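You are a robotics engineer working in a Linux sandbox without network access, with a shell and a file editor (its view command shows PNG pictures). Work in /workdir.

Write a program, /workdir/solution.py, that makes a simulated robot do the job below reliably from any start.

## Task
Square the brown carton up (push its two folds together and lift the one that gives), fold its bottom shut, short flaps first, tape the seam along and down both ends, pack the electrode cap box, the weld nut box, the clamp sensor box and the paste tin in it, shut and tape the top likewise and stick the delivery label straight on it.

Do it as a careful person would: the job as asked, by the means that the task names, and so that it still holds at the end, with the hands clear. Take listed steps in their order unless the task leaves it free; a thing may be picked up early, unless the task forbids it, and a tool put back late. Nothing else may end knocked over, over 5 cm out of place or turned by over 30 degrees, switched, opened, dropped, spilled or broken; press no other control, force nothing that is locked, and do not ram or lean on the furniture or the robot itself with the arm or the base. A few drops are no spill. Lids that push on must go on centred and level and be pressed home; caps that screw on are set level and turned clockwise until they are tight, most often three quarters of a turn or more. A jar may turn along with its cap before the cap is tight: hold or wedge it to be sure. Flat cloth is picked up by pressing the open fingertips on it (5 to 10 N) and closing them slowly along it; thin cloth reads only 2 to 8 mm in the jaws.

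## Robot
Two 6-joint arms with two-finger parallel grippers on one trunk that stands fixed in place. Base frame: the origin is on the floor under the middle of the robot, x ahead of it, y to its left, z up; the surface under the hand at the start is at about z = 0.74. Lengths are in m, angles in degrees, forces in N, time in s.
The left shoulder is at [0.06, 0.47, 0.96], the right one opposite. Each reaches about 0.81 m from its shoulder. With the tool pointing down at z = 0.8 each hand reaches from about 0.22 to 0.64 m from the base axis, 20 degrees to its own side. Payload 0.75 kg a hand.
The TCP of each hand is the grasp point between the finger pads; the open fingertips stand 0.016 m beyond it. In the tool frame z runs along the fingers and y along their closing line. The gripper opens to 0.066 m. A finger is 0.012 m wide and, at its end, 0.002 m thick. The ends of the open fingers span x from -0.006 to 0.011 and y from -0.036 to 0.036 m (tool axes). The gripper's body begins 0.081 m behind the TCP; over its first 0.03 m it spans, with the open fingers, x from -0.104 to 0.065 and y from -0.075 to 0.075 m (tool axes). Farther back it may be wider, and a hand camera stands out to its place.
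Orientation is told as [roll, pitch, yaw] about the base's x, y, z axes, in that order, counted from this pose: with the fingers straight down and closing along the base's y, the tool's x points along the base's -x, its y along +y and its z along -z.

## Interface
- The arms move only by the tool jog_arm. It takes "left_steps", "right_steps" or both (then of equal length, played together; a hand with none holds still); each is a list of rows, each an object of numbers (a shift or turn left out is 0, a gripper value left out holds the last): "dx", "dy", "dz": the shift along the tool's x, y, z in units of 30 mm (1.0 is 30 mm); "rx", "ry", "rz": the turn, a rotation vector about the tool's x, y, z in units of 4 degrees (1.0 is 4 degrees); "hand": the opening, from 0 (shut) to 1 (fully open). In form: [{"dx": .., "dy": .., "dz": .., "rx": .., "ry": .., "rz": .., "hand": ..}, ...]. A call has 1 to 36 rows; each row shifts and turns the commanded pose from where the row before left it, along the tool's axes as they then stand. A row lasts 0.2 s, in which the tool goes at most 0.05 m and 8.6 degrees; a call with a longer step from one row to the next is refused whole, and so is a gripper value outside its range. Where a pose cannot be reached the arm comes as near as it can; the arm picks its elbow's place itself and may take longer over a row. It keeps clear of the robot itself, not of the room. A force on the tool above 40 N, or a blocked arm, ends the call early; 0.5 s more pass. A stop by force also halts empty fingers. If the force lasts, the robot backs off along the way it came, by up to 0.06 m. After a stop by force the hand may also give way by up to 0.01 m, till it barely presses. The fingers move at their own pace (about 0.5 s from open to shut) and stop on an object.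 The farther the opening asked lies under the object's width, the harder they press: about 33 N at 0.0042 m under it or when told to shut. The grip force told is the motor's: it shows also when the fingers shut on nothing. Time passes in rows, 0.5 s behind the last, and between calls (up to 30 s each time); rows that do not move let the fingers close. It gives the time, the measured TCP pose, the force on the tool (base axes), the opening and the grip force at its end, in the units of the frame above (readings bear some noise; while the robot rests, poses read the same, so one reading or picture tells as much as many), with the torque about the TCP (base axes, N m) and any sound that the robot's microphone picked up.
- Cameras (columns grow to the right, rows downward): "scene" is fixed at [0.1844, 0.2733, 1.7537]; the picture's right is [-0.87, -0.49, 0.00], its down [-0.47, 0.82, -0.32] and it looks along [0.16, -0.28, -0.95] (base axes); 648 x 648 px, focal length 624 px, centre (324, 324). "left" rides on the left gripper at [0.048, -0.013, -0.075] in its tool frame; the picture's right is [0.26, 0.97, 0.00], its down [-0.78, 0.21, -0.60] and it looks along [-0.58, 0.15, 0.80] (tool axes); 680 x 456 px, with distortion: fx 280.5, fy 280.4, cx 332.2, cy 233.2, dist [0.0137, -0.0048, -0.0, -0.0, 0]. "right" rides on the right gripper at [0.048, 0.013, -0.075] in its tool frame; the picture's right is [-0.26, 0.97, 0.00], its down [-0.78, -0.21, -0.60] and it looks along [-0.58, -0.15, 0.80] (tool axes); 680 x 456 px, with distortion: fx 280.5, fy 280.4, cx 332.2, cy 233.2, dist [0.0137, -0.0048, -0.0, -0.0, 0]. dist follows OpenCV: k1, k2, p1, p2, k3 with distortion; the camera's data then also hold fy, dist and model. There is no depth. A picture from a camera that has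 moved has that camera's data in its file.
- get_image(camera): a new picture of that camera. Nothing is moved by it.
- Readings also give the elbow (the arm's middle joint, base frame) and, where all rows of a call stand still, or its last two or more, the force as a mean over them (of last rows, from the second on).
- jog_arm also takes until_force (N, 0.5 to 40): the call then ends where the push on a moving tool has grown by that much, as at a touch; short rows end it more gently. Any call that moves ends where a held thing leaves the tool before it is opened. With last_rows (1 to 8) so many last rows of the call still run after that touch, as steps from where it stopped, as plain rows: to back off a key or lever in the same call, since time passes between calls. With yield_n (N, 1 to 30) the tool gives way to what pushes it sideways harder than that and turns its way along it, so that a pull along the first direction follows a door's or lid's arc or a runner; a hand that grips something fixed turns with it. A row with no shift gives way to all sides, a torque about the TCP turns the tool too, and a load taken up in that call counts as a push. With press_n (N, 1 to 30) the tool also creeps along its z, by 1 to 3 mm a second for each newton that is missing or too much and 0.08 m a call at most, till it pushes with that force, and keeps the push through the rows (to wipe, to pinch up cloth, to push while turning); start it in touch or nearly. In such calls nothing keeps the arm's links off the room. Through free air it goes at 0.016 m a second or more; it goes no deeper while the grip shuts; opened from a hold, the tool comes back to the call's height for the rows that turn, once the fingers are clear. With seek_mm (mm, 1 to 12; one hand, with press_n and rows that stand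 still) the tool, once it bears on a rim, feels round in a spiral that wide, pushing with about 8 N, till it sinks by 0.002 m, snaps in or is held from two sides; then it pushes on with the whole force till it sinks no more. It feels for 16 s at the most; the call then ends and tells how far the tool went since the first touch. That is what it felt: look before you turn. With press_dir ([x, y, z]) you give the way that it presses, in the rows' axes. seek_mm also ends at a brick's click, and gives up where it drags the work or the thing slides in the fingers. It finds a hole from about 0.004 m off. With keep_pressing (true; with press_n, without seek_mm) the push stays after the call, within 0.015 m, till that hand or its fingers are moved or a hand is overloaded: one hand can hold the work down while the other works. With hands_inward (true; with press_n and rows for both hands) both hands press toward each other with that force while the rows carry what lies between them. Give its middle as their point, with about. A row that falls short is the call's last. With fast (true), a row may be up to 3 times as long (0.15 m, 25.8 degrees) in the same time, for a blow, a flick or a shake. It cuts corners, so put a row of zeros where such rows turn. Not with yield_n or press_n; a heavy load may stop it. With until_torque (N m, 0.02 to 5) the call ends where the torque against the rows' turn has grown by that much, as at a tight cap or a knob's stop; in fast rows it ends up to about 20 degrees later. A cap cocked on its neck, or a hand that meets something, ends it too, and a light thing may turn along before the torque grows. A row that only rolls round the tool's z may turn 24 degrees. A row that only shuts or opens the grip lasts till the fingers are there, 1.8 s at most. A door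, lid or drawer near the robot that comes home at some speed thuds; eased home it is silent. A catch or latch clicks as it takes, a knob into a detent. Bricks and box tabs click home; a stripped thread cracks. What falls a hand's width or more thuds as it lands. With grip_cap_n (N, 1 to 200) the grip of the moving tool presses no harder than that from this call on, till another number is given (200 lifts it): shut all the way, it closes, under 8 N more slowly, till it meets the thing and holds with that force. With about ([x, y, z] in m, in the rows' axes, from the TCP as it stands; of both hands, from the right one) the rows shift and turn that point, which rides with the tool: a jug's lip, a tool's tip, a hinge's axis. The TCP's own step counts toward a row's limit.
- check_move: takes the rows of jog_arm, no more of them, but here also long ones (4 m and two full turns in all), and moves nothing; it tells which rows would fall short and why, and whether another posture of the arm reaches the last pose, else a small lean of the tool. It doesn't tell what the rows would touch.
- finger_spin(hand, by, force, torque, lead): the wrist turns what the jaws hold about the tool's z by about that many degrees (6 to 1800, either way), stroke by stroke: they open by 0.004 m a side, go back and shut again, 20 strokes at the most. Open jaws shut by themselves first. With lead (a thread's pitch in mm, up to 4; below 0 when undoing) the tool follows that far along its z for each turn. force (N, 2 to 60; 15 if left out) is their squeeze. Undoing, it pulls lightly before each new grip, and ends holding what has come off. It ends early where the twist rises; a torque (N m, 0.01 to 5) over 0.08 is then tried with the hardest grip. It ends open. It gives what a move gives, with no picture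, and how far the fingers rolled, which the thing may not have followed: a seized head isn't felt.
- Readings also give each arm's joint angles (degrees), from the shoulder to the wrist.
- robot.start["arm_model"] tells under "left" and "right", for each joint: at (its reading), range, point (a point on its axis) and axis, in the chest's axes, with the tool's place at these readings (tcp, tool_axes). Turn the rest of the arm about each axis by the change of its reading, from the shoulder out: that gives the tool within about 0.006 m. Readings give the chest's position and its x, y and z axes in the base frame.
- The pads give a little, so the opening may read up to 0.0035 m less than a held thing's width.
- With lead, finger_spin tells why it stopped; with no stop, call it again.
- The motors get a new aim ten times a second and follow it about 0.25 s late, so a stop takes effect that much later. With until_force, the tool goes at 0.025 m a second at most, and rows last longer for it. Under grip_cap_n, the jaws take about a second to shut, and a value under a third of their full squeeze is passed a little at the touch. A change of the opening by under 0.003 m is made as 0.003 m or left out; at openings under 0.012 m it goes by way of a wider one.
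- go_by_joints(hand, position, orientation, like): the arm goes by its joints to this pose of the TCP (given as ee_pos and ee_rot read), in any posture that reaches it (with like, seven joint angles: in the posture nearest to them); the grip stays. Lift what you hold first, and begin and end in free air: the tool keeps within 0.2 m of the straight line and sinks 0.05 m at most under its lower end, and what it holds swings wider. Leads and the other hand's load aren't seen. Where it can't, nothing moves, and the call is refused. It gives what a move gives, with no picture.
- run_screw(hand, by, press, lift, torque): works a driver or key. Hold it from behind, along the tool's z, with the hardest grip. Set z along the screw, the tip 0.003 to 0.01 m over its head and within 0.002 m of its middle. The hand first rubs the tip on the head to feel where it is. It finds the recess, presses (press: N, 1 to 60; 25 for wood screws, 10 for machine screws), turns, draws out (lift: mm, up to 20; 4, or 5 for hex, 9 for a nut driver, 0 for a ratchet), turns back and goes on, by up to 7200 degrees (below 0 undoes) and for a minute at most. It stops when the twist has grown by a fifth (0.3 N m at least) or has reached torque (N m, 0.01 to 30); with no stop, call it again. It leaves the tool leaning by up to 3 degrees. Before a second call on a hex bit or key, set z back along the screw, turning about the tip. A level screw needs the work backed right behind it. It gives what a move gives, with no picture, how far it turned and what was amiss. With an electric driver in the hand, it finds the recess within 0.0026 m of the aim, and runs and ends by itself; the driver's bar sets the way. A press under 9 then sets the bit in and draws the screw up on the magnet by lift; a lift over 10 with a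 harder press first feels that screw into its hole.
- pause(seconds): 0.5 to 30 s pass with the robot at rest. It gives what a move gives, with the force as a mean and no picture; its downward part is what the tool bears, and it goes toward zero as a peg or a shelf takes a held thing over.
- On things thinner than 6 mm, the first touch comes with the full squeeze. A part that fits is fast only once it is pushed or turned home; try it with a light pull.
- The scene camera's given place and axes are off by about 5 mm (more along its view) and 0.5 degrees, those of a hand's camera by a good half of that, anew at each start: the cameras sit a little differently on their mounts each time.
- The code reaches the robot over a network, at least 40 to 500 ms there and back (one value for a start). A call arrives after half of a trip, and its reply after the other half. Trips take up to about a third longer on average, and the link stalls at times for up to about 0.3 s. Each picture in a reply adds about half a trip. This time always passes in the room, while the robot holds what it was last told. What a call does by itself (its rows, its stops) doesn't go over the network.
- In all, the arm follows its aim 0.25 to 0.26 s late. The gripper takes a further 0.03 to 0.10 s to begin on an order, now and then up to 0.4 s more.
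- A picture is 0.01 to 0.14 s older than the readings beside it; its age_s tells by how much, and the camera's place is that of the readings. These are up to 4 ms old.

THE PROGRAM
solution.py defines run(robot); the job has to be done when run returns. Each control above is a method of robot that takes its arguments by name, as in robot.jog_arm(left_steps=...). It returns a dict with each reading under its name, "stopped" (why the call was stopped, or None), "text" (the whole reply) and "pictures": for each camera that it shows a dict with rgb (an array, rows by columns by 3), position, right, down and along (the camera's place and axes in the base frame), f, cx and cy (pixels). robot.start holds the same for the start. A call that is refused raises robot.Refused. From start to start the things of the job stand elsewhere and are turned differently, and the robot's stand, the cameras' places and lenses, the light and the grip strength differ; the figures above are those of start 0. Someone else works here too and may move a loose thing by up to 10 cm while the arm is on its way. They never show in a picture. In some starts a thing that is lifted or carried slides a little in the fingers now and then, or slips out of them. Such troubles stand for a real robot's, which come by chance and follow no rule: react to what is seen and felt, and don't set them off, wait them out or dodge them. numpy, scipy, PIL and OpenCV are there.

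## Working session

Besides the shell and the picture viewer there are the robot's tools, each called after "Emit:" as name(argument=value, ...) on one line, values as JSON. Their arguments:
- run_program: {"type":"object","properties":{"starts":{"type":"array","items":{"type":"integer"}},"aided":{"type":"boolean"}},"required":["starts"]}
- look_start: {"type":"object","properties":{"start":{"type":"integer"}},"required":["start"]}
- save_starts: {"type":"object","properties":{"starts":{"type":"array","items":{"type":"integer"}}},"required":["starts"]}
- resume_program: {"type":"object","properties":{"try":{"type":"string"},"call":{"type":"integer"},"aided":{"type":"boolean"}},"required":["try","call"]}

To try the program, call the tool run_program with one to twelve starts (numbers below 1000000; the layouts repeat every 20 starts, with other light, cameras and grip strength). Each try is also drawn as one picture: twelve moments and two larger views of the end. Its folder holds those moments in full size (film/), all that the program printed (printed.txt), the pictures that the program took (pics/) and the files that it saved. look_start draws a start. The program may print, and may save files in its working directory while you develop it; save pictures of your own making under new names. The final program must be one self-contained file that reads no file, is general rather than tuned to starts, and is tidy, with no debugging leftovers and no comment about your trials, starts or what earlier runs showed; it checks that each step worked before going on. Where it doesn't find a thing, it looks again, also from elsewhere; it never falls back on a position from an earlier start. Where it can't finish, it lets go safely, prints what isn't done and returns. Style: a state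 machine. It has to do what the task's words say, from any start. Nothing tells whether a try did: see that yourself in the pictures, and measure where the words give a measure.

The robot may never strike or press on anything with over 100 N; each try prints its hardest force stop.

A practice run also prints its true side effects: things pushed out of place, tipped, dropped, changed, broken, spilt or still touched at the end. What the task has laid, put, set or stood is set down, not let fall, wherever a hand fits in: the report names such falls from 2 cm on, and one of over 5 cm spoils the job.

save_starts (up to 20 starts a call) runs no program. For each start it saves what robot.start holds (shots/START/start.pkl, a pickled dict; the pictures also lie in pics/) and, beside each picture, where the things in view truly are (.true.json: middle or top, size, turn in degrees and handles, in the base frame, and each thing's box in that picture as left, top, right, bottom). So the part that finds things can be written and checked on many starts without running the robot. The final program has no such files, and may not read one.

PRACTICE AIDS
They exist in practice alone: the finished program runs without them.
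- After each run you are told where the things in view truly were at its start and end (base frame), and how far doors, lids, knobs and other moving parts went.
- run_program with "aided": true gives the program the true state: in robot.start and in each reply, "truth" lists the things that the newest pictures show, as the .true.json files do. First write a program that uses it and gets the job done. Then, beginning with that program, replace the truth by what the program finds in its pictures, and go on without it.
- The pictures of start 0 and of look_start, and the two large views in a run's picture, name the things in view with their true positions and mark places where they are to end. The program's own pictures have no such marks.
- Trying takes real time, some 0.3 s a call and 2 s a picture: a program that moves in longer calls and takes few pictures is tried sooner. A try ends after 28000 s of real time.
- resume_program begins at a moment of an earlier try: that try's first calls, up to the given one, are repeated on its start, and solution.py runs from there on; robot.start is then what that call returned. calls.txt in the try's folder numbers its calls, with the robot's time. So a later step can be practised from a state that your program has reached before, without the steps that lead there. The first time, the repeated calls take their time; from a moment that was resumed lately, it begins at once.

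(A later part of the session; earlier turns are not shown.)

```bash
cd /workdir; sed -n 278,425p src/70_job.py
```

```text
            return self.approach_carton(lambda: [self.choose(side, lambda choice: way(bench.carton, choice), choices, bench.things("carton"))])[0]

        back = approach("right", back_flap_way, BACK_FLAP_SLANTS)
        self.follow(back)
        arms.grip("right", 0)
        if not 0.001 < arms.right.width < 0.009:
            raise Failed("the right hand has missed the back flap")
        bench.expect(bench.carton.changed(flaps=(43, 89, 74, 89)))
        self.follow(back)
        self.follow(self.holding)
        front = approach("left", front_flap_way, (42, 35, 50))
        bench.expect(*(bench.carton.changed(flaps=(front, 90, back, 90)) for front in (90, 43) for back in (90, 42)))
        for way in (front, back, front):
            self.follow(way)
        self.look_round("carton", bench.find_carton, bench.carton.middle.p, "right")
        if bench.carton.flaps.min() < 75:
            raise Failed("the long flaps are not shut")
        self.pressing = arms.left.key
        return "fetch_gun"

    def hold_shut(self):
        """Press on the long flaps again, which some tape keeps down already."""
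        bench = self.bench
        self.keep_at_spot()
        self.follow(*self.approach_carton(lambda: [self.choose("left", lambda tilt: holding_way(bench.carton, tilt), (42, 35, 50), bench.things("carton"))]))
        self.pressing = self.arms.left.key
        return "fetch_gun"

    # ------------------------------------------------------------ taping

    def gun_way(self, gun, opening, grips):
        """The right hand's way down to the gun, or down with it; the jaws may meet its handle somewhat askew."""
        def way(choice):
            grip, twist = choice
            return lowering_way(gun @ Pose(grip.p, turn(twist * Z) @ grip.R), opening, 0.08 if opening else 0.14)

        choices = [(grip, twist) for grip in grips for twist in (0, 5, -5, 10, -10, 15, -15, 20, -20)]
        return self.choose("right", way, choices, self.bench.things("gun"), good=0.35)

    def take_gun(self):
        arms, bench = self.arms, self.bench
        self.look_round("tape gun", bench.find_gun, bench.gun(0.05, 0, 0), "right")
        way, = self.approach("tape gun", bench.find_gun, lambda: bench.gun,
                             lambda: [self.gun_way(bench.gun, 0.046, (GUN_GRIP, GUN_GRIP_REVERSED))])
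        self.follow(way)
        arms.grip("right", 0)
        if not 0.014 < arms.right.width < 0.028:
            raise Failed("the right hand has missed the tape gun")
        self.gun_home, bench.gun, arms.right.load = self.gun_home or bench.gun, None, held_gun(way.choice[0], GUN_DROOPS)
        self.shift("right", 0.14 * Z)

    def put_gun(self, place):
        arms = self.arms
        grip = min((GUN_GRIP, GUN_GRIP_REVERSED), key=lambda grip: grip.gap(arms.right.load.grip)[1])
        arms.right.load = held_gun(grip, GUN_DROOPS)
        way = self.gun_way(place, None, [grip])
        self.enter(way)
        self.follow(way)
        arms.grip("right", 0.046)
        self.bench.gun, arms.right.load = arms.right.goal @ grip.inverse(), NOTHING
        self.shift("right", 0.08 * Z)

    def fetch_gun(self):
        """Take the tape gun; if it can only be had the wrong way round, lay it where it can be taken properly."""
        self.take_gun()
        if self.arms.right.load.grip is GUN_GRIP:
            return "seat_gun"
        self.put_gun(GUN_ASIDE)
        return "fetch_gun"

    def see_grip(self, views):
        """Find how the tape gun sits in the hand; gives the angle by which its head has sunk."""
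        grip = self.bench.find_grip(views, GUN_GRIP)
        if not grip:
            raise Failed("the tape gun is not to be seen in the hand")
        self.arms.right.load = held_gun(grip)
        return rotvec((GUN_GRIP.inverse() @ grip).R)[1]

    def seat_gun(self):
        """A weak grip lets the gun's head sink. Then hang it from the fingers and ease them, so that it swings back."""
        arms, bench = self.arms, self.bench
        self.enter(self.choose("right", lambda place: [[Key(gun_over(bench.carton, *place, 0) @ GUN_GRIP)]],
                               [(y, z) for y in (-0.2, -0.24, -0.16) for z in (0.1, 0.06, 0.14)], bench.things(), bend=-1))
        if self.see_grip(bench.pictures("right")) > 7:
            for force in (22, 12, 8):
                arms.grip("right", 0, force)
            for _ in range(3):
                droop = self.see_grip(bench.pictures("right"))
                if droop > 6:
                    arms.follow(right=[Key(arms.right.goal @ Pose(R=turn((3 - min(droop, 15)) * Y)))])
            arms.grip("right", 0)
        return "tape"

    def taping(self, carton, grip, things):
        """The gun's whole way over the carton."""
        choices = [(near, far, tip) for tip in (0, 10, -10) for far in (60, 56, 52) for near in (-50, -58, -43)]
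        return self.choose("right", lambda choice: taping_way(carton, grip, *choice), choices, things, good=0.55, holding=held_gun(grip))

    def steadying(self, carton, things, gun_path):
        """The left hand's way to hold the carton while the right arm takes the gun along these joint angles."""
        gun = copy.copy(self.arms.right)
        gun.load = held_gun(GUN_GRIP) if gun.load is NOTHING else gun.load
        choices = [(across, bearing, tilt) for tilt in (74, 70) for bearing in (-30, -24, -37) for across in (0.066, 0.06)]
        return self.choose("left", lambda choice: steadying_way(carton, *choice), choices,
                           things + [solid for q in gun_path for solid in gun.solids(q, gun.load.width)])

    def roll(self, way):
        """The gun's next stage; gives how far from its goal the roller has come to rest."""
        gun = self.arms.right
        self.follow(way)
        miss = gun.pose(gun.load.point) - gun.goal(gun.load.point)
        if norm(miss) > 0.025:
            raise Failed("the tape gun has caught on the carton")
        return miss

    def tape(self):
        """Run a strip up the right end, along the seam and down the left end."""
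        arms, bench = self.arms, self.bench
        things = bench.things("carton")

        def enter():
            way = self.taping(bench.carton, arms.right.load.grip, things)
            if way.merit < 0.1:
                if self.taping(bench.carton, GUN_GRIP, things).merit < 0.1:
                    self.pressing = None
                raise Failed("the tape gun cannot reach round the carton")
            self.enter(way)
            return way

        enter()
        views = bench.pictures("left", "right")
        if not bench.find_carton(views) or bench.carton.flaps.min() < 75:
            self.pressing = None
            raise Failed("the flaps are no longer held shut")
        carton = bench.carton = bench.carton.changed(flaps=[90] * 4)
        self.see_grip(views)
        way = enter()
        arms.sounds.clear()
        self.roll(way)
        if not arms.sounds["rip"]:
            raise Failed("no tape comes off the roll")
        self.roll(way)
        steady = self.steadying(carton, things, arms.right.line(arms.right.q, sum(way.stages, [])) or ())
        self.pressing = None
        self.shift("left", vec(0, 0.01, 0.03))
        self.enter(steady)
        self.follow(steady)
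        along = carton.pose.R[:, 1]
```

```bash
cd /workdir; cat src/20_arms.py
```

```text
# ---------------------------------------------------------------- arms

UPPER_ARM, FOREARM, HAND = vec(0.06, 0, 0.3), 0.3, 0.2
JOINT_RANGE = np.array([[-165, 165], [-98, 67], [17, 173], [-168, 168], [-98, 112], [-168, 168]], float)
FRICTION = vec(0.11, 0.12, 0.36, 0.22, 0.22, 0.16)
FRICTION_PER_NM = vec(0, 0.08, 0, 0, 0, 0)
SAG_PER_NM = vec(0, 0.18, 0.06, 0.7, 0.3, 0.8)
GIVE_PER_NM = vec(0.85, 0.22, 0.25, 1.0, 0.8, 1.0)
FARTHEST_AIM = 0.048


def shoulder(side):
    return vec(0.06, -0.47 * SIDES[side], 0.96)


def chain(side, q):
    """Tool pose, and a point on each joint's axis with that axis."""
    s = SIDES[side]
    base = turn(s * q[0] * Z)
    upper = base @ turn(q[1] * Y)
    fore = base @ turn((q[1] + q[2]) * Y)
    elbow = shoulder(side) + upper @ UPPER_ARM
    wrist = elbow + FOREARM * fore[:, 2]
    rolled = fore @ turn(s * q[3] * Z)
    R = rolled @ turn(q[4] * Y) @ turn(s * q[5] * Z)
    points = np.array([shoulder(side), shoulder(side), elbow, wrist, wrist, wrist])
    axes = np.array([s * Z, base[:, 1], base[:, 1], s * fore[:, 2], rolled[:, 1], s * R[:, 2]])
    return Pose(wrist + HAND * R[:, 2], R), points, axes


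def forward(side, q):
    return chain(side, q)[0]


def postures(side, pose):
    """The joint angles that give a tool pose, whatever their ranges: with the wrist bent down, and bent up."""
    s = SIDES[side]
    w = pose.p - HAND * pose.R[:, 2] - shoulder(side)
    a, b = norm(UPPER_ARM), FOREARM
    cosine = (w @ w - a * a - b * b) / (2 * a * b)
    if abs(cosine) > 1:
        return []
    bend, crank = np.degrees(np.arccos(cosine)), heading(UPPER_ARM[[2, 0]])
    lean = heading((w[2], np.hypot(w[0], w[1]))) - heading((a + b * cosine, b * sind(bend))) - crank
    M = (turn(heading(w) * Z) @ turn((lean + bend + crank) * Y)).T @ pose.R
    pitch = np.degrees(np.arccos(np.clip(M[2, 2], -1, 1)))
    roll, spin = heading(M[:2, 2]), heading((-M[2, 0], M[2, 1]))
    return [vec(s * heading(w), lean, bend + crank, s * wrap(roll + flip), sign * pitch, s * wrap(spin + flip))
            for flip, sign in ((0, 1), (180, -1))]


def inverse(side, pose, near=None):
    """Joint angles for a tool pose (nearest to `near`, else with the wrist bent down), or None."""
    q = min(postures(side, pose), key=lambda q: -q[4] if near is None else np.abs(q - near).sum(), default=None)
    return q if q is not None and np.all(q >= JOINT_RANGE[:, 0]) and np.all(q <= JOINT_RANGE[:, 1]) else None


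class Load:
    """A thing in a hand: the tool's pose in its axes, its width there, and its solids, centre of mass and working point."""

    def __init__(self, thing, grip, width, solids, mass=0.0, centre=(0, 0, 0), point=None):
        self.thing, self.grip, self.width, self.mass = thing, grip, width, mass
        held = grip.inverse()
        self.solids, self.centre = [solid.moved(held) for solid in solids], held(centre)
        self.point = FINGERTIP if point is None else held(point)
        self.skin = np.vstack([np.zeros((0, 3))] + [solid.skin(0.02) for solid in self.solids])


NOTHING = Load(None, Pose(), 0, [])


def weight_torques(side, q, load):
    """The torque of the arm's and its load's weight about each joint."""
    tool, points, axes = chain(side, q)
    masses = [(2, 0.8, (points[1] + points[2]) / 2), (3, 0.9, (points[2] + points[3]) / 2),
              (6, 0.75, tool(-0.015, 0, -0.105)), (6, load.mass, tool(load.centre))]
    torques = np.zeros(6)
    for joints, mass, centre in masses:
        arm = centre - points[:joints]
        torques[:joints] += 9.81 * mass * (axes[:joints, 1] * arm[:, 0] - axes[:joints, 0] * arm[:, 1])
    return torques


def push_torques(side, q, force, point):
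    """The joint torques with which the tool's `point` pushes with `force`."""
    tool, points, axes = chain(side, q)
    return np.cross(axes, tool(point) - points) @ force


def comfort(q):
    """At least 1 where the joints are well inside their ranges and the arm is not stretched out."""
    return min((q - JOINT_RANGE[:, 0]).min(), (JOINT_RANGE[:, 1] - q).min(), q[2] - 42, abs(q[4]) - 2) / 12


def least_bend(a, b):
    """How near the wrist comes to being straight between two sets of joint angles."""
    start, end = (q[4] * vec(cosd(q[3]), sind(q[3])) for q in (a, b))
    part = np.clip(start @ (start - end) / max(norm(end - start) ** 2, 1e-9), 0, 1)
    return norm(start + part * (end - start)) * (a[4] * b[4] > 0)


class Key:
    """A moment on a hand's way: the tool's pose, its opening (None holds it) and the force that it pushes with.

    `pace` is how far the tool may go in one row on its way there.
    """

    def __init__(self, pose, opening=None, push=(0, 0, 0), pace=0.015):
        self.pose, self.opening, self.push, self.pace = pose, opening, np.array(push, float), pace

    def rows_to(self, key, point):
        distance, angle = (self.pose @ Pose(point)).gap(key.pose @ Pose(point))
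        shutting = 0 if None in (self.opening, key.opening) else abs(key.opening - self.opening)
        return int(np.ceil(max(distance / key.pace, angle / 5, norm(key.push - self.push) / 4, shutting / 0.008, 1) - 1e-6))

    def toward(self, key, part, point):
        pose = (self.pose @ Pose(point)).toward(key.pose @ Pose(point), part) @ Pose(-point)
        opening = key.opening if None in (self.opening, key.opening) else self.opening + part * (key.opening - self.opening)
        return Key(pose, opening, self.push + part * (key.push - self.push))


def filled_in(keys):
    """The keys, with more of them between those that lie far apart."""
    full = keys[:1]
    for a, b in zip(keys, keys[1:]):
        distance, angle = a.pose.gap(b.pose)
        count = int(max(distance / 0.035, angle / 16)) + 1
        full += [a.toward(b, i / count, FINGERTIP) for i in range(1, count + 1)]
    return full


class Arm:
    """One arm. Its poses are true ones: the joints' zero errors, sag and friction are allowed for."""

    def __init__(self, side):
        self.side = side
        self.zero, self.shift = np.zeros(6), np.zeros(3)
        self.load = NOTHING

    def recalibrate(self, zero, shift):
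        self.q = self.q + zero - self.zero
        self.zero, self.shift = zero, shift

    def read(self, reply):
        self.angles = np.delete(np.array(reply[self.side + "_joint angles"], float), 2)
        self.width, self.force = float(reply[self.side + "_width"]), vec(*reply[self.side + "_wrist_force"])

    def at(self, q):
        return forward(self.side, q) + self.shift

    def reach(self, pose, near=None):
        return inverse(self.side, pose + -self.shift, near)

    @property
    def pose(self):
        return self.at(self.angles + self.zero)

    @property
    def goal(self):
        return self.at(self.q)

    @property
    def key(self):
        return Key(self.goal, self.opening, self.push, 0.004)

    def idle(self):
        return self.load is NOTHING and not self.push.any()

    def has_lost_load(self):
        return self.width < self.load.width - 0.008

    def take_measured(self):
        """The robot has set its command so that the arm stays where it is; that command is only roughly known."""
        self.lead, self.push, self.opening, self.adrift = np.zeros(6), np.zeros(3), None, True
        self.q = self.angles + self.zero
        self.sent = forward(self.side, self.angles - 0.65 * SAG_PER_NM * weight_torques(self.side, self.q, NOTHING))

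    def command_for(self, q):
        """Step the goal to q; gives the joint angles to ask for so that the arm gets there."""
        self.lead = np.clip(self.lead + (q - self.q) / 0.2, -1, 1)
        self.q = q
        torques = weight_torques(self.side, q, self.load)
        friction = FRICTION + FRICTION_PER_NM * np.abs(torques)
        give = GIVE_PER_NM * push_torques(self.side, q, self.push, self.load.point)
        if give.any():
            give *= min(1, FARTHEST_AIM / max(norm(forward(self.side, q + give).p - forward(self.side, q).p), 1e-6))
        return q - self.zero - SAG_PER_NM * torques + self.lead * friction + give

    def row_to(self, pose, opening):
        """The row of jog_arm that takes the command on to this pose."""
        step, self.sent = self.sent.inverse() @ pose, pose
        row = dict(zip(("dx", "dy", "dz", "rx", "ry", "rz"), np.r_[step.p / 0.03, rotvec(step.R) / 4].tolist()))
        if opening is not None:
            self.opening, row["hand"] = opening, float(np.clip(opening / FULL_OPENING, 0, 1))
        return row

    def frames(self, q):
        tool, points, axes = chain(self.side, q)
        return tool + self.shift, Pose(points[3] + self.shift, axes_zy(points[3] - points[2], axes[4]))

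    def solids(self, q=None, width=None):
        tool, forearm = self.frames(self.q if q is None else q)
        parts = hand_solids(self.width if width is None else width) + self.load.solids
        return [part.moved(tool) for part in parts] + [FOREARM_PART.moved(forearm)]

    def clearance(self, q, crowd, width):
        """How far the arm is from the crowd; without a width, the fingers and what they hold do not count."""
        tool, forearm = self.frames(q)
        hand = WRIST_SKIN if width is None else np.vstack([hand_skin(width), self.load.skin])
        return min(crowd.distance(tool(hand)), crowd.distance(forearm(FOREARM_SKIN)))

    def line(self, start, keys):
        """Joint angles for a row of keys, or None where the arm cannot follow them."""
        path = [start]
        for key in keys:
            path.append(self.reach(key.pose, path[-1]))
            if path[-1] is None or np.abs(path[-1] - path[-2]).max() > 100:
                return None
        return path[1:]

    def rehearse(self, keys, clear, touched, bend, bar):
        """How well the arm would get through the keys (1 at best, below 0 if not at all), and its joint path.

        It is to keep off the crowd `clear`; only its fingers may touch the crowd `touched`.
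        Ways that do no better than `bar` are not followed up.
        """
        best = (-np.inf, None)
        if not all(postures(self.side, key.pose + -self.shift) for key in keys):
            return best
        keys = filled_in(keys)
        for first in postures(self.side, keys[0].pose + -self.shift):
            path = self.line(first, keys)
            if path:
                straightest = min(map(least_bend, [first] + path, path))
                merit, width = min(1, (straightest - 2) / 12, *map(comfort, path)) - 0.1 * (first[4] * bend < 0), self.width
                for q, key in zip(path, keys):
                    width = width if key.opening is None else key.opening
                    if merit > max(bar, best[0]):
                        merit = min(merit, self.clearance(q, clear, width) / 0.02, self.clearance(q, touched, None) / 0.015)
                best = max(best, (merit, path), key=lambda found: found[0])
        return best


def other(side):
    return "left" if side == "right" else "right"


def joint_steps(side, start, end, step, swing):
    """Even steps of the joints, in each of which the tool goes and turns no more than so much."""
    samples = [forward(side, q) for q in np.linspace(start, end, 7)]
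    count = max(6 * max(d / step, a / swing) for d, a in (a.gap(b) for a, b in zip(samples, samples[1:])))
    count = max(count, np.abs(end - start).max() / (1.6 * swing), 1)
    return list(np.linspace(start, end, int(np.ceil(count)) + 1)[1:])


def flips(a, b):
    return a[4] * b[4] < 0


def bent(q, like):
    """The joint angles with the wrist clearly bent, to the same side as in `like`."""
    return np.r_[q[:4], np.sign(like[4]) * max(abs(q[4]), 9), q[5]]


def through(stops):
    """The route through these joint angles, on which the wrist passes its straight position with the other joints at rest."""
    route = stops[:1]
    for a, b in zip(stops, stops[1:]):
        route += [bent(a + (b - a) * a[4] / (a[4] - b[4]), q) for q in (a, b) if flips(a, b)] + [b]
    return route


def find_route(arm, end, crowd, width, margin, barred):
    """Joint angles, from where the arm is to `end`, between which it moves clear of the crowd.

    The wrist flips only with much room round it, and not near the `barred` places.
    """
    side, start = arm.side, arm.q
    ends = [(forward(side, q)(FINGERTIP), arm.clearance(q, crowd, width)) for q in (start, end)]

    def free(a, b):
        steps = joint_steps(side, a, b, 0.015, 5.0)
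        if flips(a, b):
            return all(arm.clearance(q, crowd, width) > 0.055 and all(norm(arm.at(q).p - place) > 0.06 for place in barred) for q in (a, b))
        for q in steps[::-4] + steps:
            tip = forward(side, q)(FINGERTIP)
            needed = min(margin, *(gap - 0.003 + 0.1 * norm(tip - at) for at, gap in ends))
            if arm.clearance(q, crowd, width) < needed:
                return False
        return True

    chance = np.random.default_rng(0)

    def aside(q):
        for _ in range(20):
            pose = forward(side, q)
            shift = chance.uniform(0, 0.12) * Z - chance.uniform(0, 0.08) * pose.R[:, 2] + chance.normal(0, 0.03, 3)
            found = inverse(side, pose + shift, q)
            if found is not None:
                return bent(found, found)
        return bent(q, q) - chance.uniform(3, 15) * np.eye(6)[1]

    def cost(route):
        return sum(norm((b - a) * (1, 1, 1, 0.4, 0.4, 0.25)) + 30 * flips(a, b) for a, b in zip(route, route[1:]))

    for stops in range(4):
        routes = [through([start] + [aside(start + (end - start) * part) for part in parts] + [end])
                  for parts in np.sort(np.clip(chance.uniform(-0.4, 1.4, (max(40 * stops, 1), stops)), 0, 1))]
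        for route in sorted(routes, key=cost):
            if all(free(a, b) for a, b in sorted(zip(route, route[1:]), key=lambda leg: not flips(*leg))):
                return route
    raise NoWay(f"the {side} arm finds no free way")


class Arms:
    """Both arms, moved together through jog_arm."""

    def __init__(self, robot):
        self.robot = robot
        self.left, self.right = Arm("left"), Arm("right")
        self.sounds = Counter()
        self.note(robot.start)
        self.left.take_measured()
        self.right.take_measured()

    def __getitem__(self, side):
        return getattr(self, side)

    def note(self, reply):
        self.left.read(reply)
        self.right.read(reply)
        self.sounds.update(re.findall(r"\w+", " ".join(re.findall(r"heard:(.*)", reply.get("text", "")))))

    def anchor(self, side, q):
        """Send a free arm by its joints to a goal near by, so that later steps count from a known place; tells whether it went."""
        arm = self[side]
        aimed = copy.copy(arm)
        command = aimed.command_for(q)
        pose = forward(side, command)
        try:
            reply = self.robot.go_by_joints(hand=side, position=pose.p.tolist(), orientation=to_euler(pose.R).tolist(),
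                                            like=np.insert(command, 2, 0).tolist())
        except self.robot.Refused:
            return False
        arm.q, arm.lead, arm.sent, arm.adrift = q, aimed.lead, pose, False
        self.check(reply)
        return True

    def jog(self, **arguments):
        try:
            reply = self.robot.jog_arm(**arguments)
        except self.robot.Refused as refusal:
            reply = dict(self.robot.pause(seconds=0.5), stopped=f"refused: {refusal}")
        self.check(reply)

    def check(self, reply):
        """See that a move has run to its end with nothing lost."""
        self.note(reply)
        if reply["stopped"]:
            self.left.take_measured()
            self.right.take_measured()
            raise Stopped(reply["stopped"])
        for side in SIDES:
            self[side].adrift |= f"{side} hand out of reach" in reply["text"]
            if self[side].has_lost_load():
                raise Failed(f"the {self[side].load.thing} has slipped out of the {side} hand")

    def play(self, paths):
        """Run equally long paths of joint angles, each with an opening and a push."""
        standing = {side: (self[side].q, self[side].opening, self[side].push) for side in SIDES}
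        rows, owners = {side: [] for side in paths}, []
        for index, moments in enumerate(zip(*paths.values())):
            targets, count = {}, 1
            for side, (q, _, push) in zip(paths, moments):
                arm = self[side]
                arm.push, swing = push, np.abs(q - arm.q).max()
                targets[side] = forward(side, arm.command_for(q))
                distance, angle = arm.sent.gap(targets[side])
                count = max(count, distance / 0.048, angle / 8.3, swing / 12.5)
            for left in range(int(np.ceil(count)), 0, -1):
                owners.append(index)
                for side, (_, opening, _) in zip(paths, moments):
                    rows[side].append(self[side].row_to(self[side].sent.toward(targets[side], 1 / left), opening))
        for first in range(0, len(owners), 36):
            try:
                self.jog(**{side + "_steps": rows[side][first:first + 36] for side in paths})
            except Stopped as stop:
                brushed = re.search(r"row (\d+) \((left|right) hand\): the held thing left", str(stop))
                if not brushed or self[brushed[2]].load is not NOTHING:
                    raise
                index = owners[min(first + int(brushed[1]), len(owners)) - 1]
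                return self.play({side: paths.get(side, [standing[side]] * (owners[-1] + 1))[index:] for side in SIDES})

    def follow(self, **tracks):
        """Move one hand or both, in step, straight from key to key."""
        between = {side: [] for side in tracks}
        at = {side: self[side].key for side in tracks}
        for keys in zip(*tracks.values()):
            count = max(at[side].rows_to(key, self[side].load.point) for side, key in zip(tracks, keys))
            for side, key in zip(tracks, keys):
                between[side] += [at[side].toward(key, i / count, self[side].load.point) for i in range(1, count + 1)]
                at[side] = key
        paths = {side: self[side].line(self[side].q, keys) for side, keys in between.items()}
        if None in paths.values():
            raise Failed("an arm cannot follow its path")
        self.play({side: [(q, key.opening, key.push) for q, key in zip(paths[side], between[side])] for side in tracks})

    def travel(self, side, end, things, opening=None, margin=0.025, barred=()):
        """A free move to joint angles, round the things and the other arm."""
        arm = self[side]
        crowd = Crowd(things + FURNITURE + self[other(side)].solids())
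        if arm.clearance(end, crowd, arm.width if opening is None else opening) < 0 or len(barred) > 4:
            raise NoWay(f"there is no room where the {side} hand is to go")
        narrow = arm.width if opening is None else min(arm.width, opening)
        narrowing = opening if narrow == opening else None
        stops = find_route(arm, end, crowd, narrow, margin, barred)
        path = [arm.q] * (1 + int((arm.width - narrow) / 0.04))
        for a, b in zip(stops, stops[1:]):
            if flips(a, b):
                # Rows cannot tell the arm how to pass through a straight wrist; it does that by its joints.
                self.play({side: [(q, narrowing, 0 * Z) for q in path]})
                if not self.anchor(side, b):
                    return self.travel(side, end, things, opening, margin, (*barred, arm.goal.p))
                path = []
            elif arm.load is NOTHING:
                path += joint_steps(side, a, b, 0.04, 7.5)
            else:
                path += [a + (b - a) * sind(angle) ** 2 for angle in np.linspace(0, 90, 3 + len(joint_steps(side, a, b, 0.02, 4)))]
        self.play({side: [(q, narrowing, 0 * Z) for q in path] + [(end, opening, 0 * Z)] * 2 * (narrowing != opening)})
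        astray = norm(arm.pose.p - arm.goal.p) > 0.009 or np.abs(arm.angles + arm.zero - end).max() > 10
        if (arm.adrift or astray) and not self.anchor(side, end) and astray:
            self.left.take_measured()
            self.right.take_measured()
            raise Failed(f"the {side} arm has not got where it was to go")

    def sink(self, side, depth, step):
        """Lower a hand step by step, by `depth` at the most; tells whether it is held up."""
        arm = self[side]
        start, free, lag = arm.goal, arm.force[2], max((arm.pose.p - arm.goal.p)[2], 0)
        for down in np.arange(step, depth + step / 2, step):
            self.follow(**{side: [Key(start + -down * Z)]})
            if (arm.pose.p - arm.goal.p)[2] > lag + 0.002 or arm.force[2] > free + 10:
                return True
        return False

    def grip(self, side, opening, force=200):
        self[side].opening = opening
        self.jog(grip_cap_n=force, **{side + "_steps": [{"hand": float(np.clip(opening / FULL_OPENING, 0, 1))}]})

    def wait(self, seconds):
        self.note(self.robot.pause(seconds=seconds))
```

```bash
cd /workdir; cat src/65_hands.py; cat src/16_things.py; cat dev/x18.py
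```

```text
# ---------------------------------------------------------------- planning and looking

PARK = vec(-55, -42, 122, 0, 80, 0)


class Way:
    """A hand's keys in stages, with what was chosen for them, how well the arm gets through them, and its joint path."""

    def __init__(self, side, stages=(), choice=None, merit=-np.inf, path=None):
        self.side, self.stages, self.choice, self.merit, self.path = side, list(stages), choice, merit, path

    def moved(self, shift):
        stages = [[Key(shift @ key.pose, key.opening, shift.R @ key.push, key.pace) for key in stage] for stage in self.stages]
        return Way(self.side, stages, self.choice, self.merit, self.path)


def first_good(options, merit=lambda option: option.merit, good=0.8):
    """The first option that is good enough, else the best one."""
    best = None
    for option in options:
        if best is None or merit(option) > merit(best):
            best = option
        if merit(best) > good:
            break
    return best


def least_merit(ways):
    return min(way.merit for way in ways)


class Hands:
    """Chooses the hands' ways among the things on the bench, and takes hands and cameras where they are needed."""

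    def __init__(self, robot):
        self.arms = Arms(robot)
        self.bench = Bench(robot, self.arms)

    def choose(self, side, make, choices, clear, touched=(), good=0.8, holding=None, bend=1):
        """The way `make(choice)` for the first of the choices that the arm manages well, else for the best.

        `holding` tells what the hand will hold by then, if not what it holds now; `bend` is the side to which the wrist is best bent.
        """
        clear, touched = Crowd(clear), Crowd(list(touched) + FURNITURE)
        arm, best = copy.copy(self.arms[side]), Way(side)
        if holding:
            arm.load, arm.width = holding, holding.width
        for choice in choices:
            stages = make(choice)
            merit, path = arm.rehearse(sum(stages, []), clear, touched, bend, best.merit)
            if merit > best.merit:
                best = Way(side, stages, choice, merit, path)
            if merit > good:
                break
        return best

    def with_room(self, move):
        """Make a free move; if it finds no way, park the idle hands and try again."""
        try:
            move()
        except NoWay:
            for side in ("left", "right", "left"):
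                if self.arms[side].idle():
                    with suppress(NoWay):
                        self.park(side)
            move()

    def enter(self, *ways):
        """Take the hands to where their ways begin."""
        def move():
            for way in ways:
                arm, second = self.arms[way.side], self.arms[other(way.side)]
                crowd = Crowd(second.solids())
                if len(ways) == 1 and second.idle() and min(arm.clearance(q, crowd, arm.width) for q in way.path) < 0.012:
                    self.park(second.side)
                self.arms.travel(way.side, way.path[0], self.bench.things(), way.stages[0][0].opening)

        for way in ways:
            if way.merit < 0:
                raise Failed(f"the {way.side} hand cannot get at its work")
        self.with_room(move)

    def follow(self, *ways):
        """Go through the next stage of each way, in step."""
        self.arms.follow(**{way.side: way.stages.pop(0) for way in ways})

    def shift(self, side, shift, opening=None):
        """Move a hand straight by so much, no longer pushing."""
        goal = self.arms[side].goal
        self.arms.follow(**{side: [Key(goal), Key(goal + shift, opening, pace=0.012)]})

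    def back_off(self, side):
        """Take a hand out of whatever it may touch, in short straight steps."""
        arm = self.arms[side]
        crowd = Crowd(self.bench.things() + FURNITURE + self.arms[other(side)].solids())

        def merit(direction):
            path = arm.line(arm.q, [Key(arm.goal + length * direction) for length in (0.01, 0.025, 0.04)])
            if not path or min(map(comfort, path)) < min(0, comfort(arm.q)):
                return -np.inf
            return np.mean([arm.clearance(q, crowd, arm.width) for q in path]) + 0.006 * direction @ natural

        for _ in range(4):
            natural = -arm.goal.R[:, 2] if arm.load is NOTHING else Z
            directions = [unit(natural + aside) for aside in (0 * Z, Z, -X, Y, -Y, 2 * Y, -2 * Y, X)]
            if arm.clearance(arm.q, crowd, arm.width) < 0.025 and merit(max(directions, key=merit)) > -np.inf:
                self.shift(side, 0.04 * max(directions, key=merit))

    def watch(self, target, offsets):
        self.with_room(lambda: [self.aim(side, target, offset) for side, offset in offsets.items()])

    def aim(self, side, target, offset):
        """Take a hand's camera to about `offset` from the target, with the target clear of the fingers."""
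        arm, things = self.arms[side], self.bench.things()
        crowd = Crowd(things + FURNITURE + self.arms[other(side)].solids())
        toward = unit((shoulder(side) - target - offset) * (1, 1, 0))
        options = []
        for detour in (0 * Z, 0.06 * Z, 0.06 * toward, 0.06 * toward + 0.07 * Z, 0.14 * toward, 0.14 * toward + 0.1 * Z, 0.24 * toward):
            eye = target + offset + detour
            for roll in range(0, 360, 15):
                camera = Pose(eye, axes_zx(target - eye, vec(1, 0.2, 0.1)) @ turn(roll * Z) @ turn(-20 * X))
                q = arm.reach(camera @ CAMERA_ON_TOOL[side].inverse())
                if q is not None and comfort(q) > 0.6:
                    options.append((norm((q - arm.q) * (1, 1, 1, 0.6, 0.6, 0.4)) + 1000 * norm(detour), q))
        for _, q in sorted(options, key=lambda option: option[0]):
            if arm.clearance(q, crowd, FULL_OPENING) > 0.035:
                return self.arms.travel(side, q, things, FULL_OPENING if arm.load is NOTHING else None)
        self.park(side)

    def park(self, side):
        if np.abs(self.arms[side].q - PARK).max() > 5:
            self.arms.travel(side, PARK, self.bench.things(), FULL_OPENING if self.arms[side].load is NOTHING else None)

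    def look_round(self, name, find, target, *sides):
        """Find a thing near the target with the scene camera and these hands' cameras, from one place after another."""
        for bearing, distance, height in ((0, 0.28, 0.22), (30, 0.2, 0.3), (-30, 0.3, 0.28)):
            self.watch(target, {side: turn(SIDES[side] * (bearing - 100) * Z) @ vec(distance, 0, height) for side in sides})
            if find(self.bench.pictures(*sides)):
                return
        raise Failed(f"the {name} is not to be seen")

    def approach(self, name, find, where, plan):
        """Take the hands to the ways that `plan` gives, and give these once the thing is seen to be still there."""
        confirmed = False
        for _ in range(4):
            ways, before = plan(), where()
            sides = [way.side for way in ways]
            self.enter(*ways)
            seen = find(self.bench.pictures(*sides))
            if confirmed and not seen:
                return ways
            if not seen:
                self.look_round(name, find, before.p, *sides)
            distance, angle = before.gap(where())
            confirmed = distance < 0.012 and angle < 6
            if confirmed and seen:
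                return [way.moved(where() @ before.inverse()) for way in ways]
        raise Failed(f"the {name} does not stay in its place")


# ---------------------------------------------------------------- the other things' shapes

class Item:
    """A thing to pack. `pose` is that of its middle, with x along its length; None once it is packed."""

    def __init__(self, name, colour, size, slot):
        self.name, self.colour, self.size, self.slot = name, colour, vec(*size), vec(*slot)
        self.round = size[0] == size[1]
        self.pose, self.failed_grips = None, []

    def __str__(self):
        return self.name

    def resting(self, place):
        return level((*place[:2], TABLE + self.size[2] / 2), place[2])

    def solid(self, pose=None):
        return Solid(pose or self.pose, self.size)

    def grips(self, tilts):
        """Poses of the tool, in the item's axes, that take it across its width."""
        point = (max(self.size[2] - 0.01, 0.024) - self.size[2] / 2) * Z
        return [Pose(point, turn(spin * Z) @ turn(pitch * Y) @ turn(roll * X) @ DOWN)
                for pitch, roll in tilts for spin in range(0, 360, 30 if self.round else 180)]

    def label(self, place):
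        """The white label on its top."""
        top = self.resting(place) + Z * self.size[2] / 2
        return [drum(top.p, 0.0265, 0)[::2] if self.round else Solid(top, self.size * (0.9, 0.735, 0)).corners()]


def packing_list():
    """The items, each with its corner of the carton as signs of x and y."""
    return [Item("electrode cap box", "orange", (0.088, 0.04, 0.028), (1, -1)),
            Item("weld nut box", "green", (0.07, 0.048, 0.038), (1, 1)),
            Item("clamp sensor box", "blue", (0.095, 0.045, 0.034), (-1, 1)),
            Item("paste tin", "yellow", (0.056, 0.056, 0.037), (-1, -1))]


# The tape gun's axes: x from the middle of its handle to its head, z up as it lies on its side.
GUN_PARTS = [span((-0.06, 0.08), (-0.014, 0.014), (-0.018, 0.018)), span((0.17, 0.246), (-0.045, 0.0), (-0.028, 0.028)),
             *(Solid(level((0.127, 0.026, 0), angle), (0.1, 0.041, 0.052)) for angle in (0, 45, 90, 135))]
GUN_MASS, GUN_CENTRE, GUN_DROOPS = 0.4, vec(0.113, 0.01, 0), (22, 43)
ROLLER, ROLLER_RADIUS = vec(0.233, -0.0314, 0), 0.012
GUN_GRIP, GUN_GRIP_REVERSED = (Pose((0.05, 0, 0.005), turn(yaw * Z) @ DOWN) for yaw in (180, 0))


def gun_resting(place):
    return level((*place[:2], TABLE + 0.029), place[2])


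def gun_pieces(pose, whole_roll=False):
    """Its red handle and the red hub of its roll; or the whole roll, and its rear part for a camera that is too near to see all."""
    roll, hub = drum((0.127, 0.0265, 0), 0.0533, 0.048), drum((0.127, 0.0265, 0.027), 0.0363, 0)[::2]
    pieces = [span((-0.06, 0.0675), (-0.0102, 0.0102), (-0.015, 0.015)).corners(), span((0.055, 0.0675), (-0.0102, 0.0102), (-0.026, 0)).corners()]
    return [pose(piece) for piece in pieces + ([roll, roll[roll[:, 0] < 0.14]] if whole_roll else [hub])]


# The label's axes: x along it, from the end that hangs over the feeder's edge.
LABEL_SIZE, FEEDER_HEIGHT = vec(0.114, 0.076, 0), 0.075
LABEL_PINCH = vec(-0.04, 0, 0)
FEEDER = span((-0.035, 0.087), (-0.061, 0.061), (-FEEDER_HEIGHT, 0))


def label_resting(place):
    return level((*place[:2], TABLE + FEEDER_HEIGHT), place[2])


LEAFLET_WIDTH, LEAFLET_HEIGHT, LEAFLET_LEAN = 0.42, 0.306, 30.0
BACK_WALL = span((0.76, 0.9), (-1, 1), (TABLE, 1.6))
exec(open('/workdir/dev/x5.py').read().split('_jog=')[0])
_roll=Job.roll
def roll(self,way):
    try: return _roll(self,way)
    finally: snap(self); print('   #%d END'%self.robot.n,gun_truth(self),'F',dg(self.arms.right.force),true_carton(self.robot.truth)[:16])
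Job.roll=roll
```

```bash
cd /workdir; cat dev/t25.py; cat dev/b.sh; grep -n "FURNITURE" src/15_solids.py; sed -n '/^def taping_way/,/^def lowering_way/p' runs/113_start31/solution.py
```

```text
exec(open('/workdir/dev/t1.py').read().split("if __name__")[0])
import glob,re
for s in (31,29,39,21,20,28,36,37):
    d='/workdir/runs/113_start%d/'%s
    ns=[int(n) for n in re.findall(r'#(\d+) .* == tape',open(d+'log.txt').read())]
    for n in {ns[0],ns[-1]}:
        J=pickle.load(open(d+'state_%d.pkl'%n,'rb'))[0]; b=J.bench; c=b.carton.changed(flaps=[90]*4); grip=J.arms.right.load.grip
        things=b.things('carton'); out=[]
        for far in (60,66,72,78):
            for yaw in (0,8):
                def mk(_):
                    st=taping_way(c,grip,-50,far,0)
                    def turned(k):
                        r=(k.pose@grip.inverse())(ROLLER); return Key(Pose(r,turn(yaw*Z))@Pose(-r)@k.pose,None,k.push,k.pace)
                    return [[turned(k) for k in st[3]]]
                w=J.choose('right',mk,[0],things,holding=held_gun(grip))
                out.append('%d/%d:%.1f(%s)'%(far,yaw,w.merit,'%.0f'%min(q[2] for q in w.path) if w.path else ''))
        print(s,c.sealed,c.place.round(3),*out)
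#!/bin/bash
# b.sh "RESUME" "UNTIL" RECOVER ["python line"] [extra.py] : development build
cd /workdir; { cat src/*.py dev/harness.py; [ -n "$5" ] && cat dev/$5; echo "RESUME=${1:-None}"; echo "UNTIL='$2'.split()"; echo "RECOVER=${3:-0}"; echo "$4"; } > solution.py; python3 -m py_compile solution.py
65:FURNITURE = [span((-0.5, 1.2), (-1.2, 1.2), (0.5, TABLE)), span((-0.5, BEAM_FRONT), (-0.7, 0.7), (0.5, 0.843))]
def taping_way(carton, grip, near, far, tip):
    """The tape gun's way: up the right end; over its edge and along the seam to the middle; on till it touches the left end; down that; away.

    `grip` is the tool's pose in the gun's axes, `near` and `far` are the gun's leans at the two ends. Over the first edge
    it is tipped sideways by `tip`, to keep the wrist bent. On the ends, the roller's drag would pry the gun from the fingers
    or dig it in, so there it bears lightly, and is pressed on after each short stretch.
    """
    def key(y, z, lean, push=(0, 0), pace=0.008, tip=0):
        return Key(gun_over(carton, y, z, lean, tip) @ grip, None, carton.pose.R @ vec(0, *push), pace)

    end, top = HALF_LENGTH + ROLLER_RADIUS, HALF_HEIGHT + ROLLER_RADIUS
    stations = HALF_HEIGHT - vec(0.016, 0.029, 0.042, 0.055)
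    low = stations[-1]
    rising = [key(-end - 0.03, HALF_HEIGHT - 0.035, near)]
    for z in HALF_HEIGHT - vec(0.037, 0.028, 0.019, 0.01, 0.002):
        rising += [key(-end - 0.002, z, near, pace=0.005), key(-end, z, near, (9, -2)), key(-end, z, near, (9, -2)), key(-end - 0.002, z, near)]
    along = [key(-end, top, near, (5, 3), 0.005), key(-end + 0.004, top + 0.01, near + 10, (4, 3), 0.004, tip),
             key(-HALF_LENGTH + 0.01, top + 0.01, -15, (3, 0), 0.004, tip), key(-HALF_LENGTH + 0.014, top, -5, (2, -9), 0.004),
             key(0, top, -5, (1, -9))]
    corner = [(HALF_LENGTH + 0.02 * cosd(angle), HALF_HEIGHT + 0.02 * sind(angle)) for angle in (75, 45, 15)]
    onward = [key(HALF_LENGTH - 0.008, top, -5, (1, -9))]
    onward += [key(y, z, lean, pace=0.004) for (y, z), lean in zip(corner, np.linspace(-5, far, 5)[1:4])]
    onward += [key(end + 0.01, stations[0], far, pace=0.005), key(end, stations[0], far, (-7, 0), 0.004)]
    down = []
    for above, below in zip(stations, stations[1:]):
        down += [key(end, above, far, (-2, 0)), key(end, below, far, (-3, 0), 0.004), key(end + 0.005, below, far, pace=0.004),
                 key(end, below, far, (-7, 0), 0.003)]
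    away = [key(end + 0.005, low, far), key(end + 0.035, low + 0.01, 45), key(end + 0.06, low + 0.05, 25),
            key(end + 0.06, top + 0.1, 0, pace=0.012)]
    return [rising, along, onward, down, away]


def lowering_way(pose, opening, height=0.08):
```

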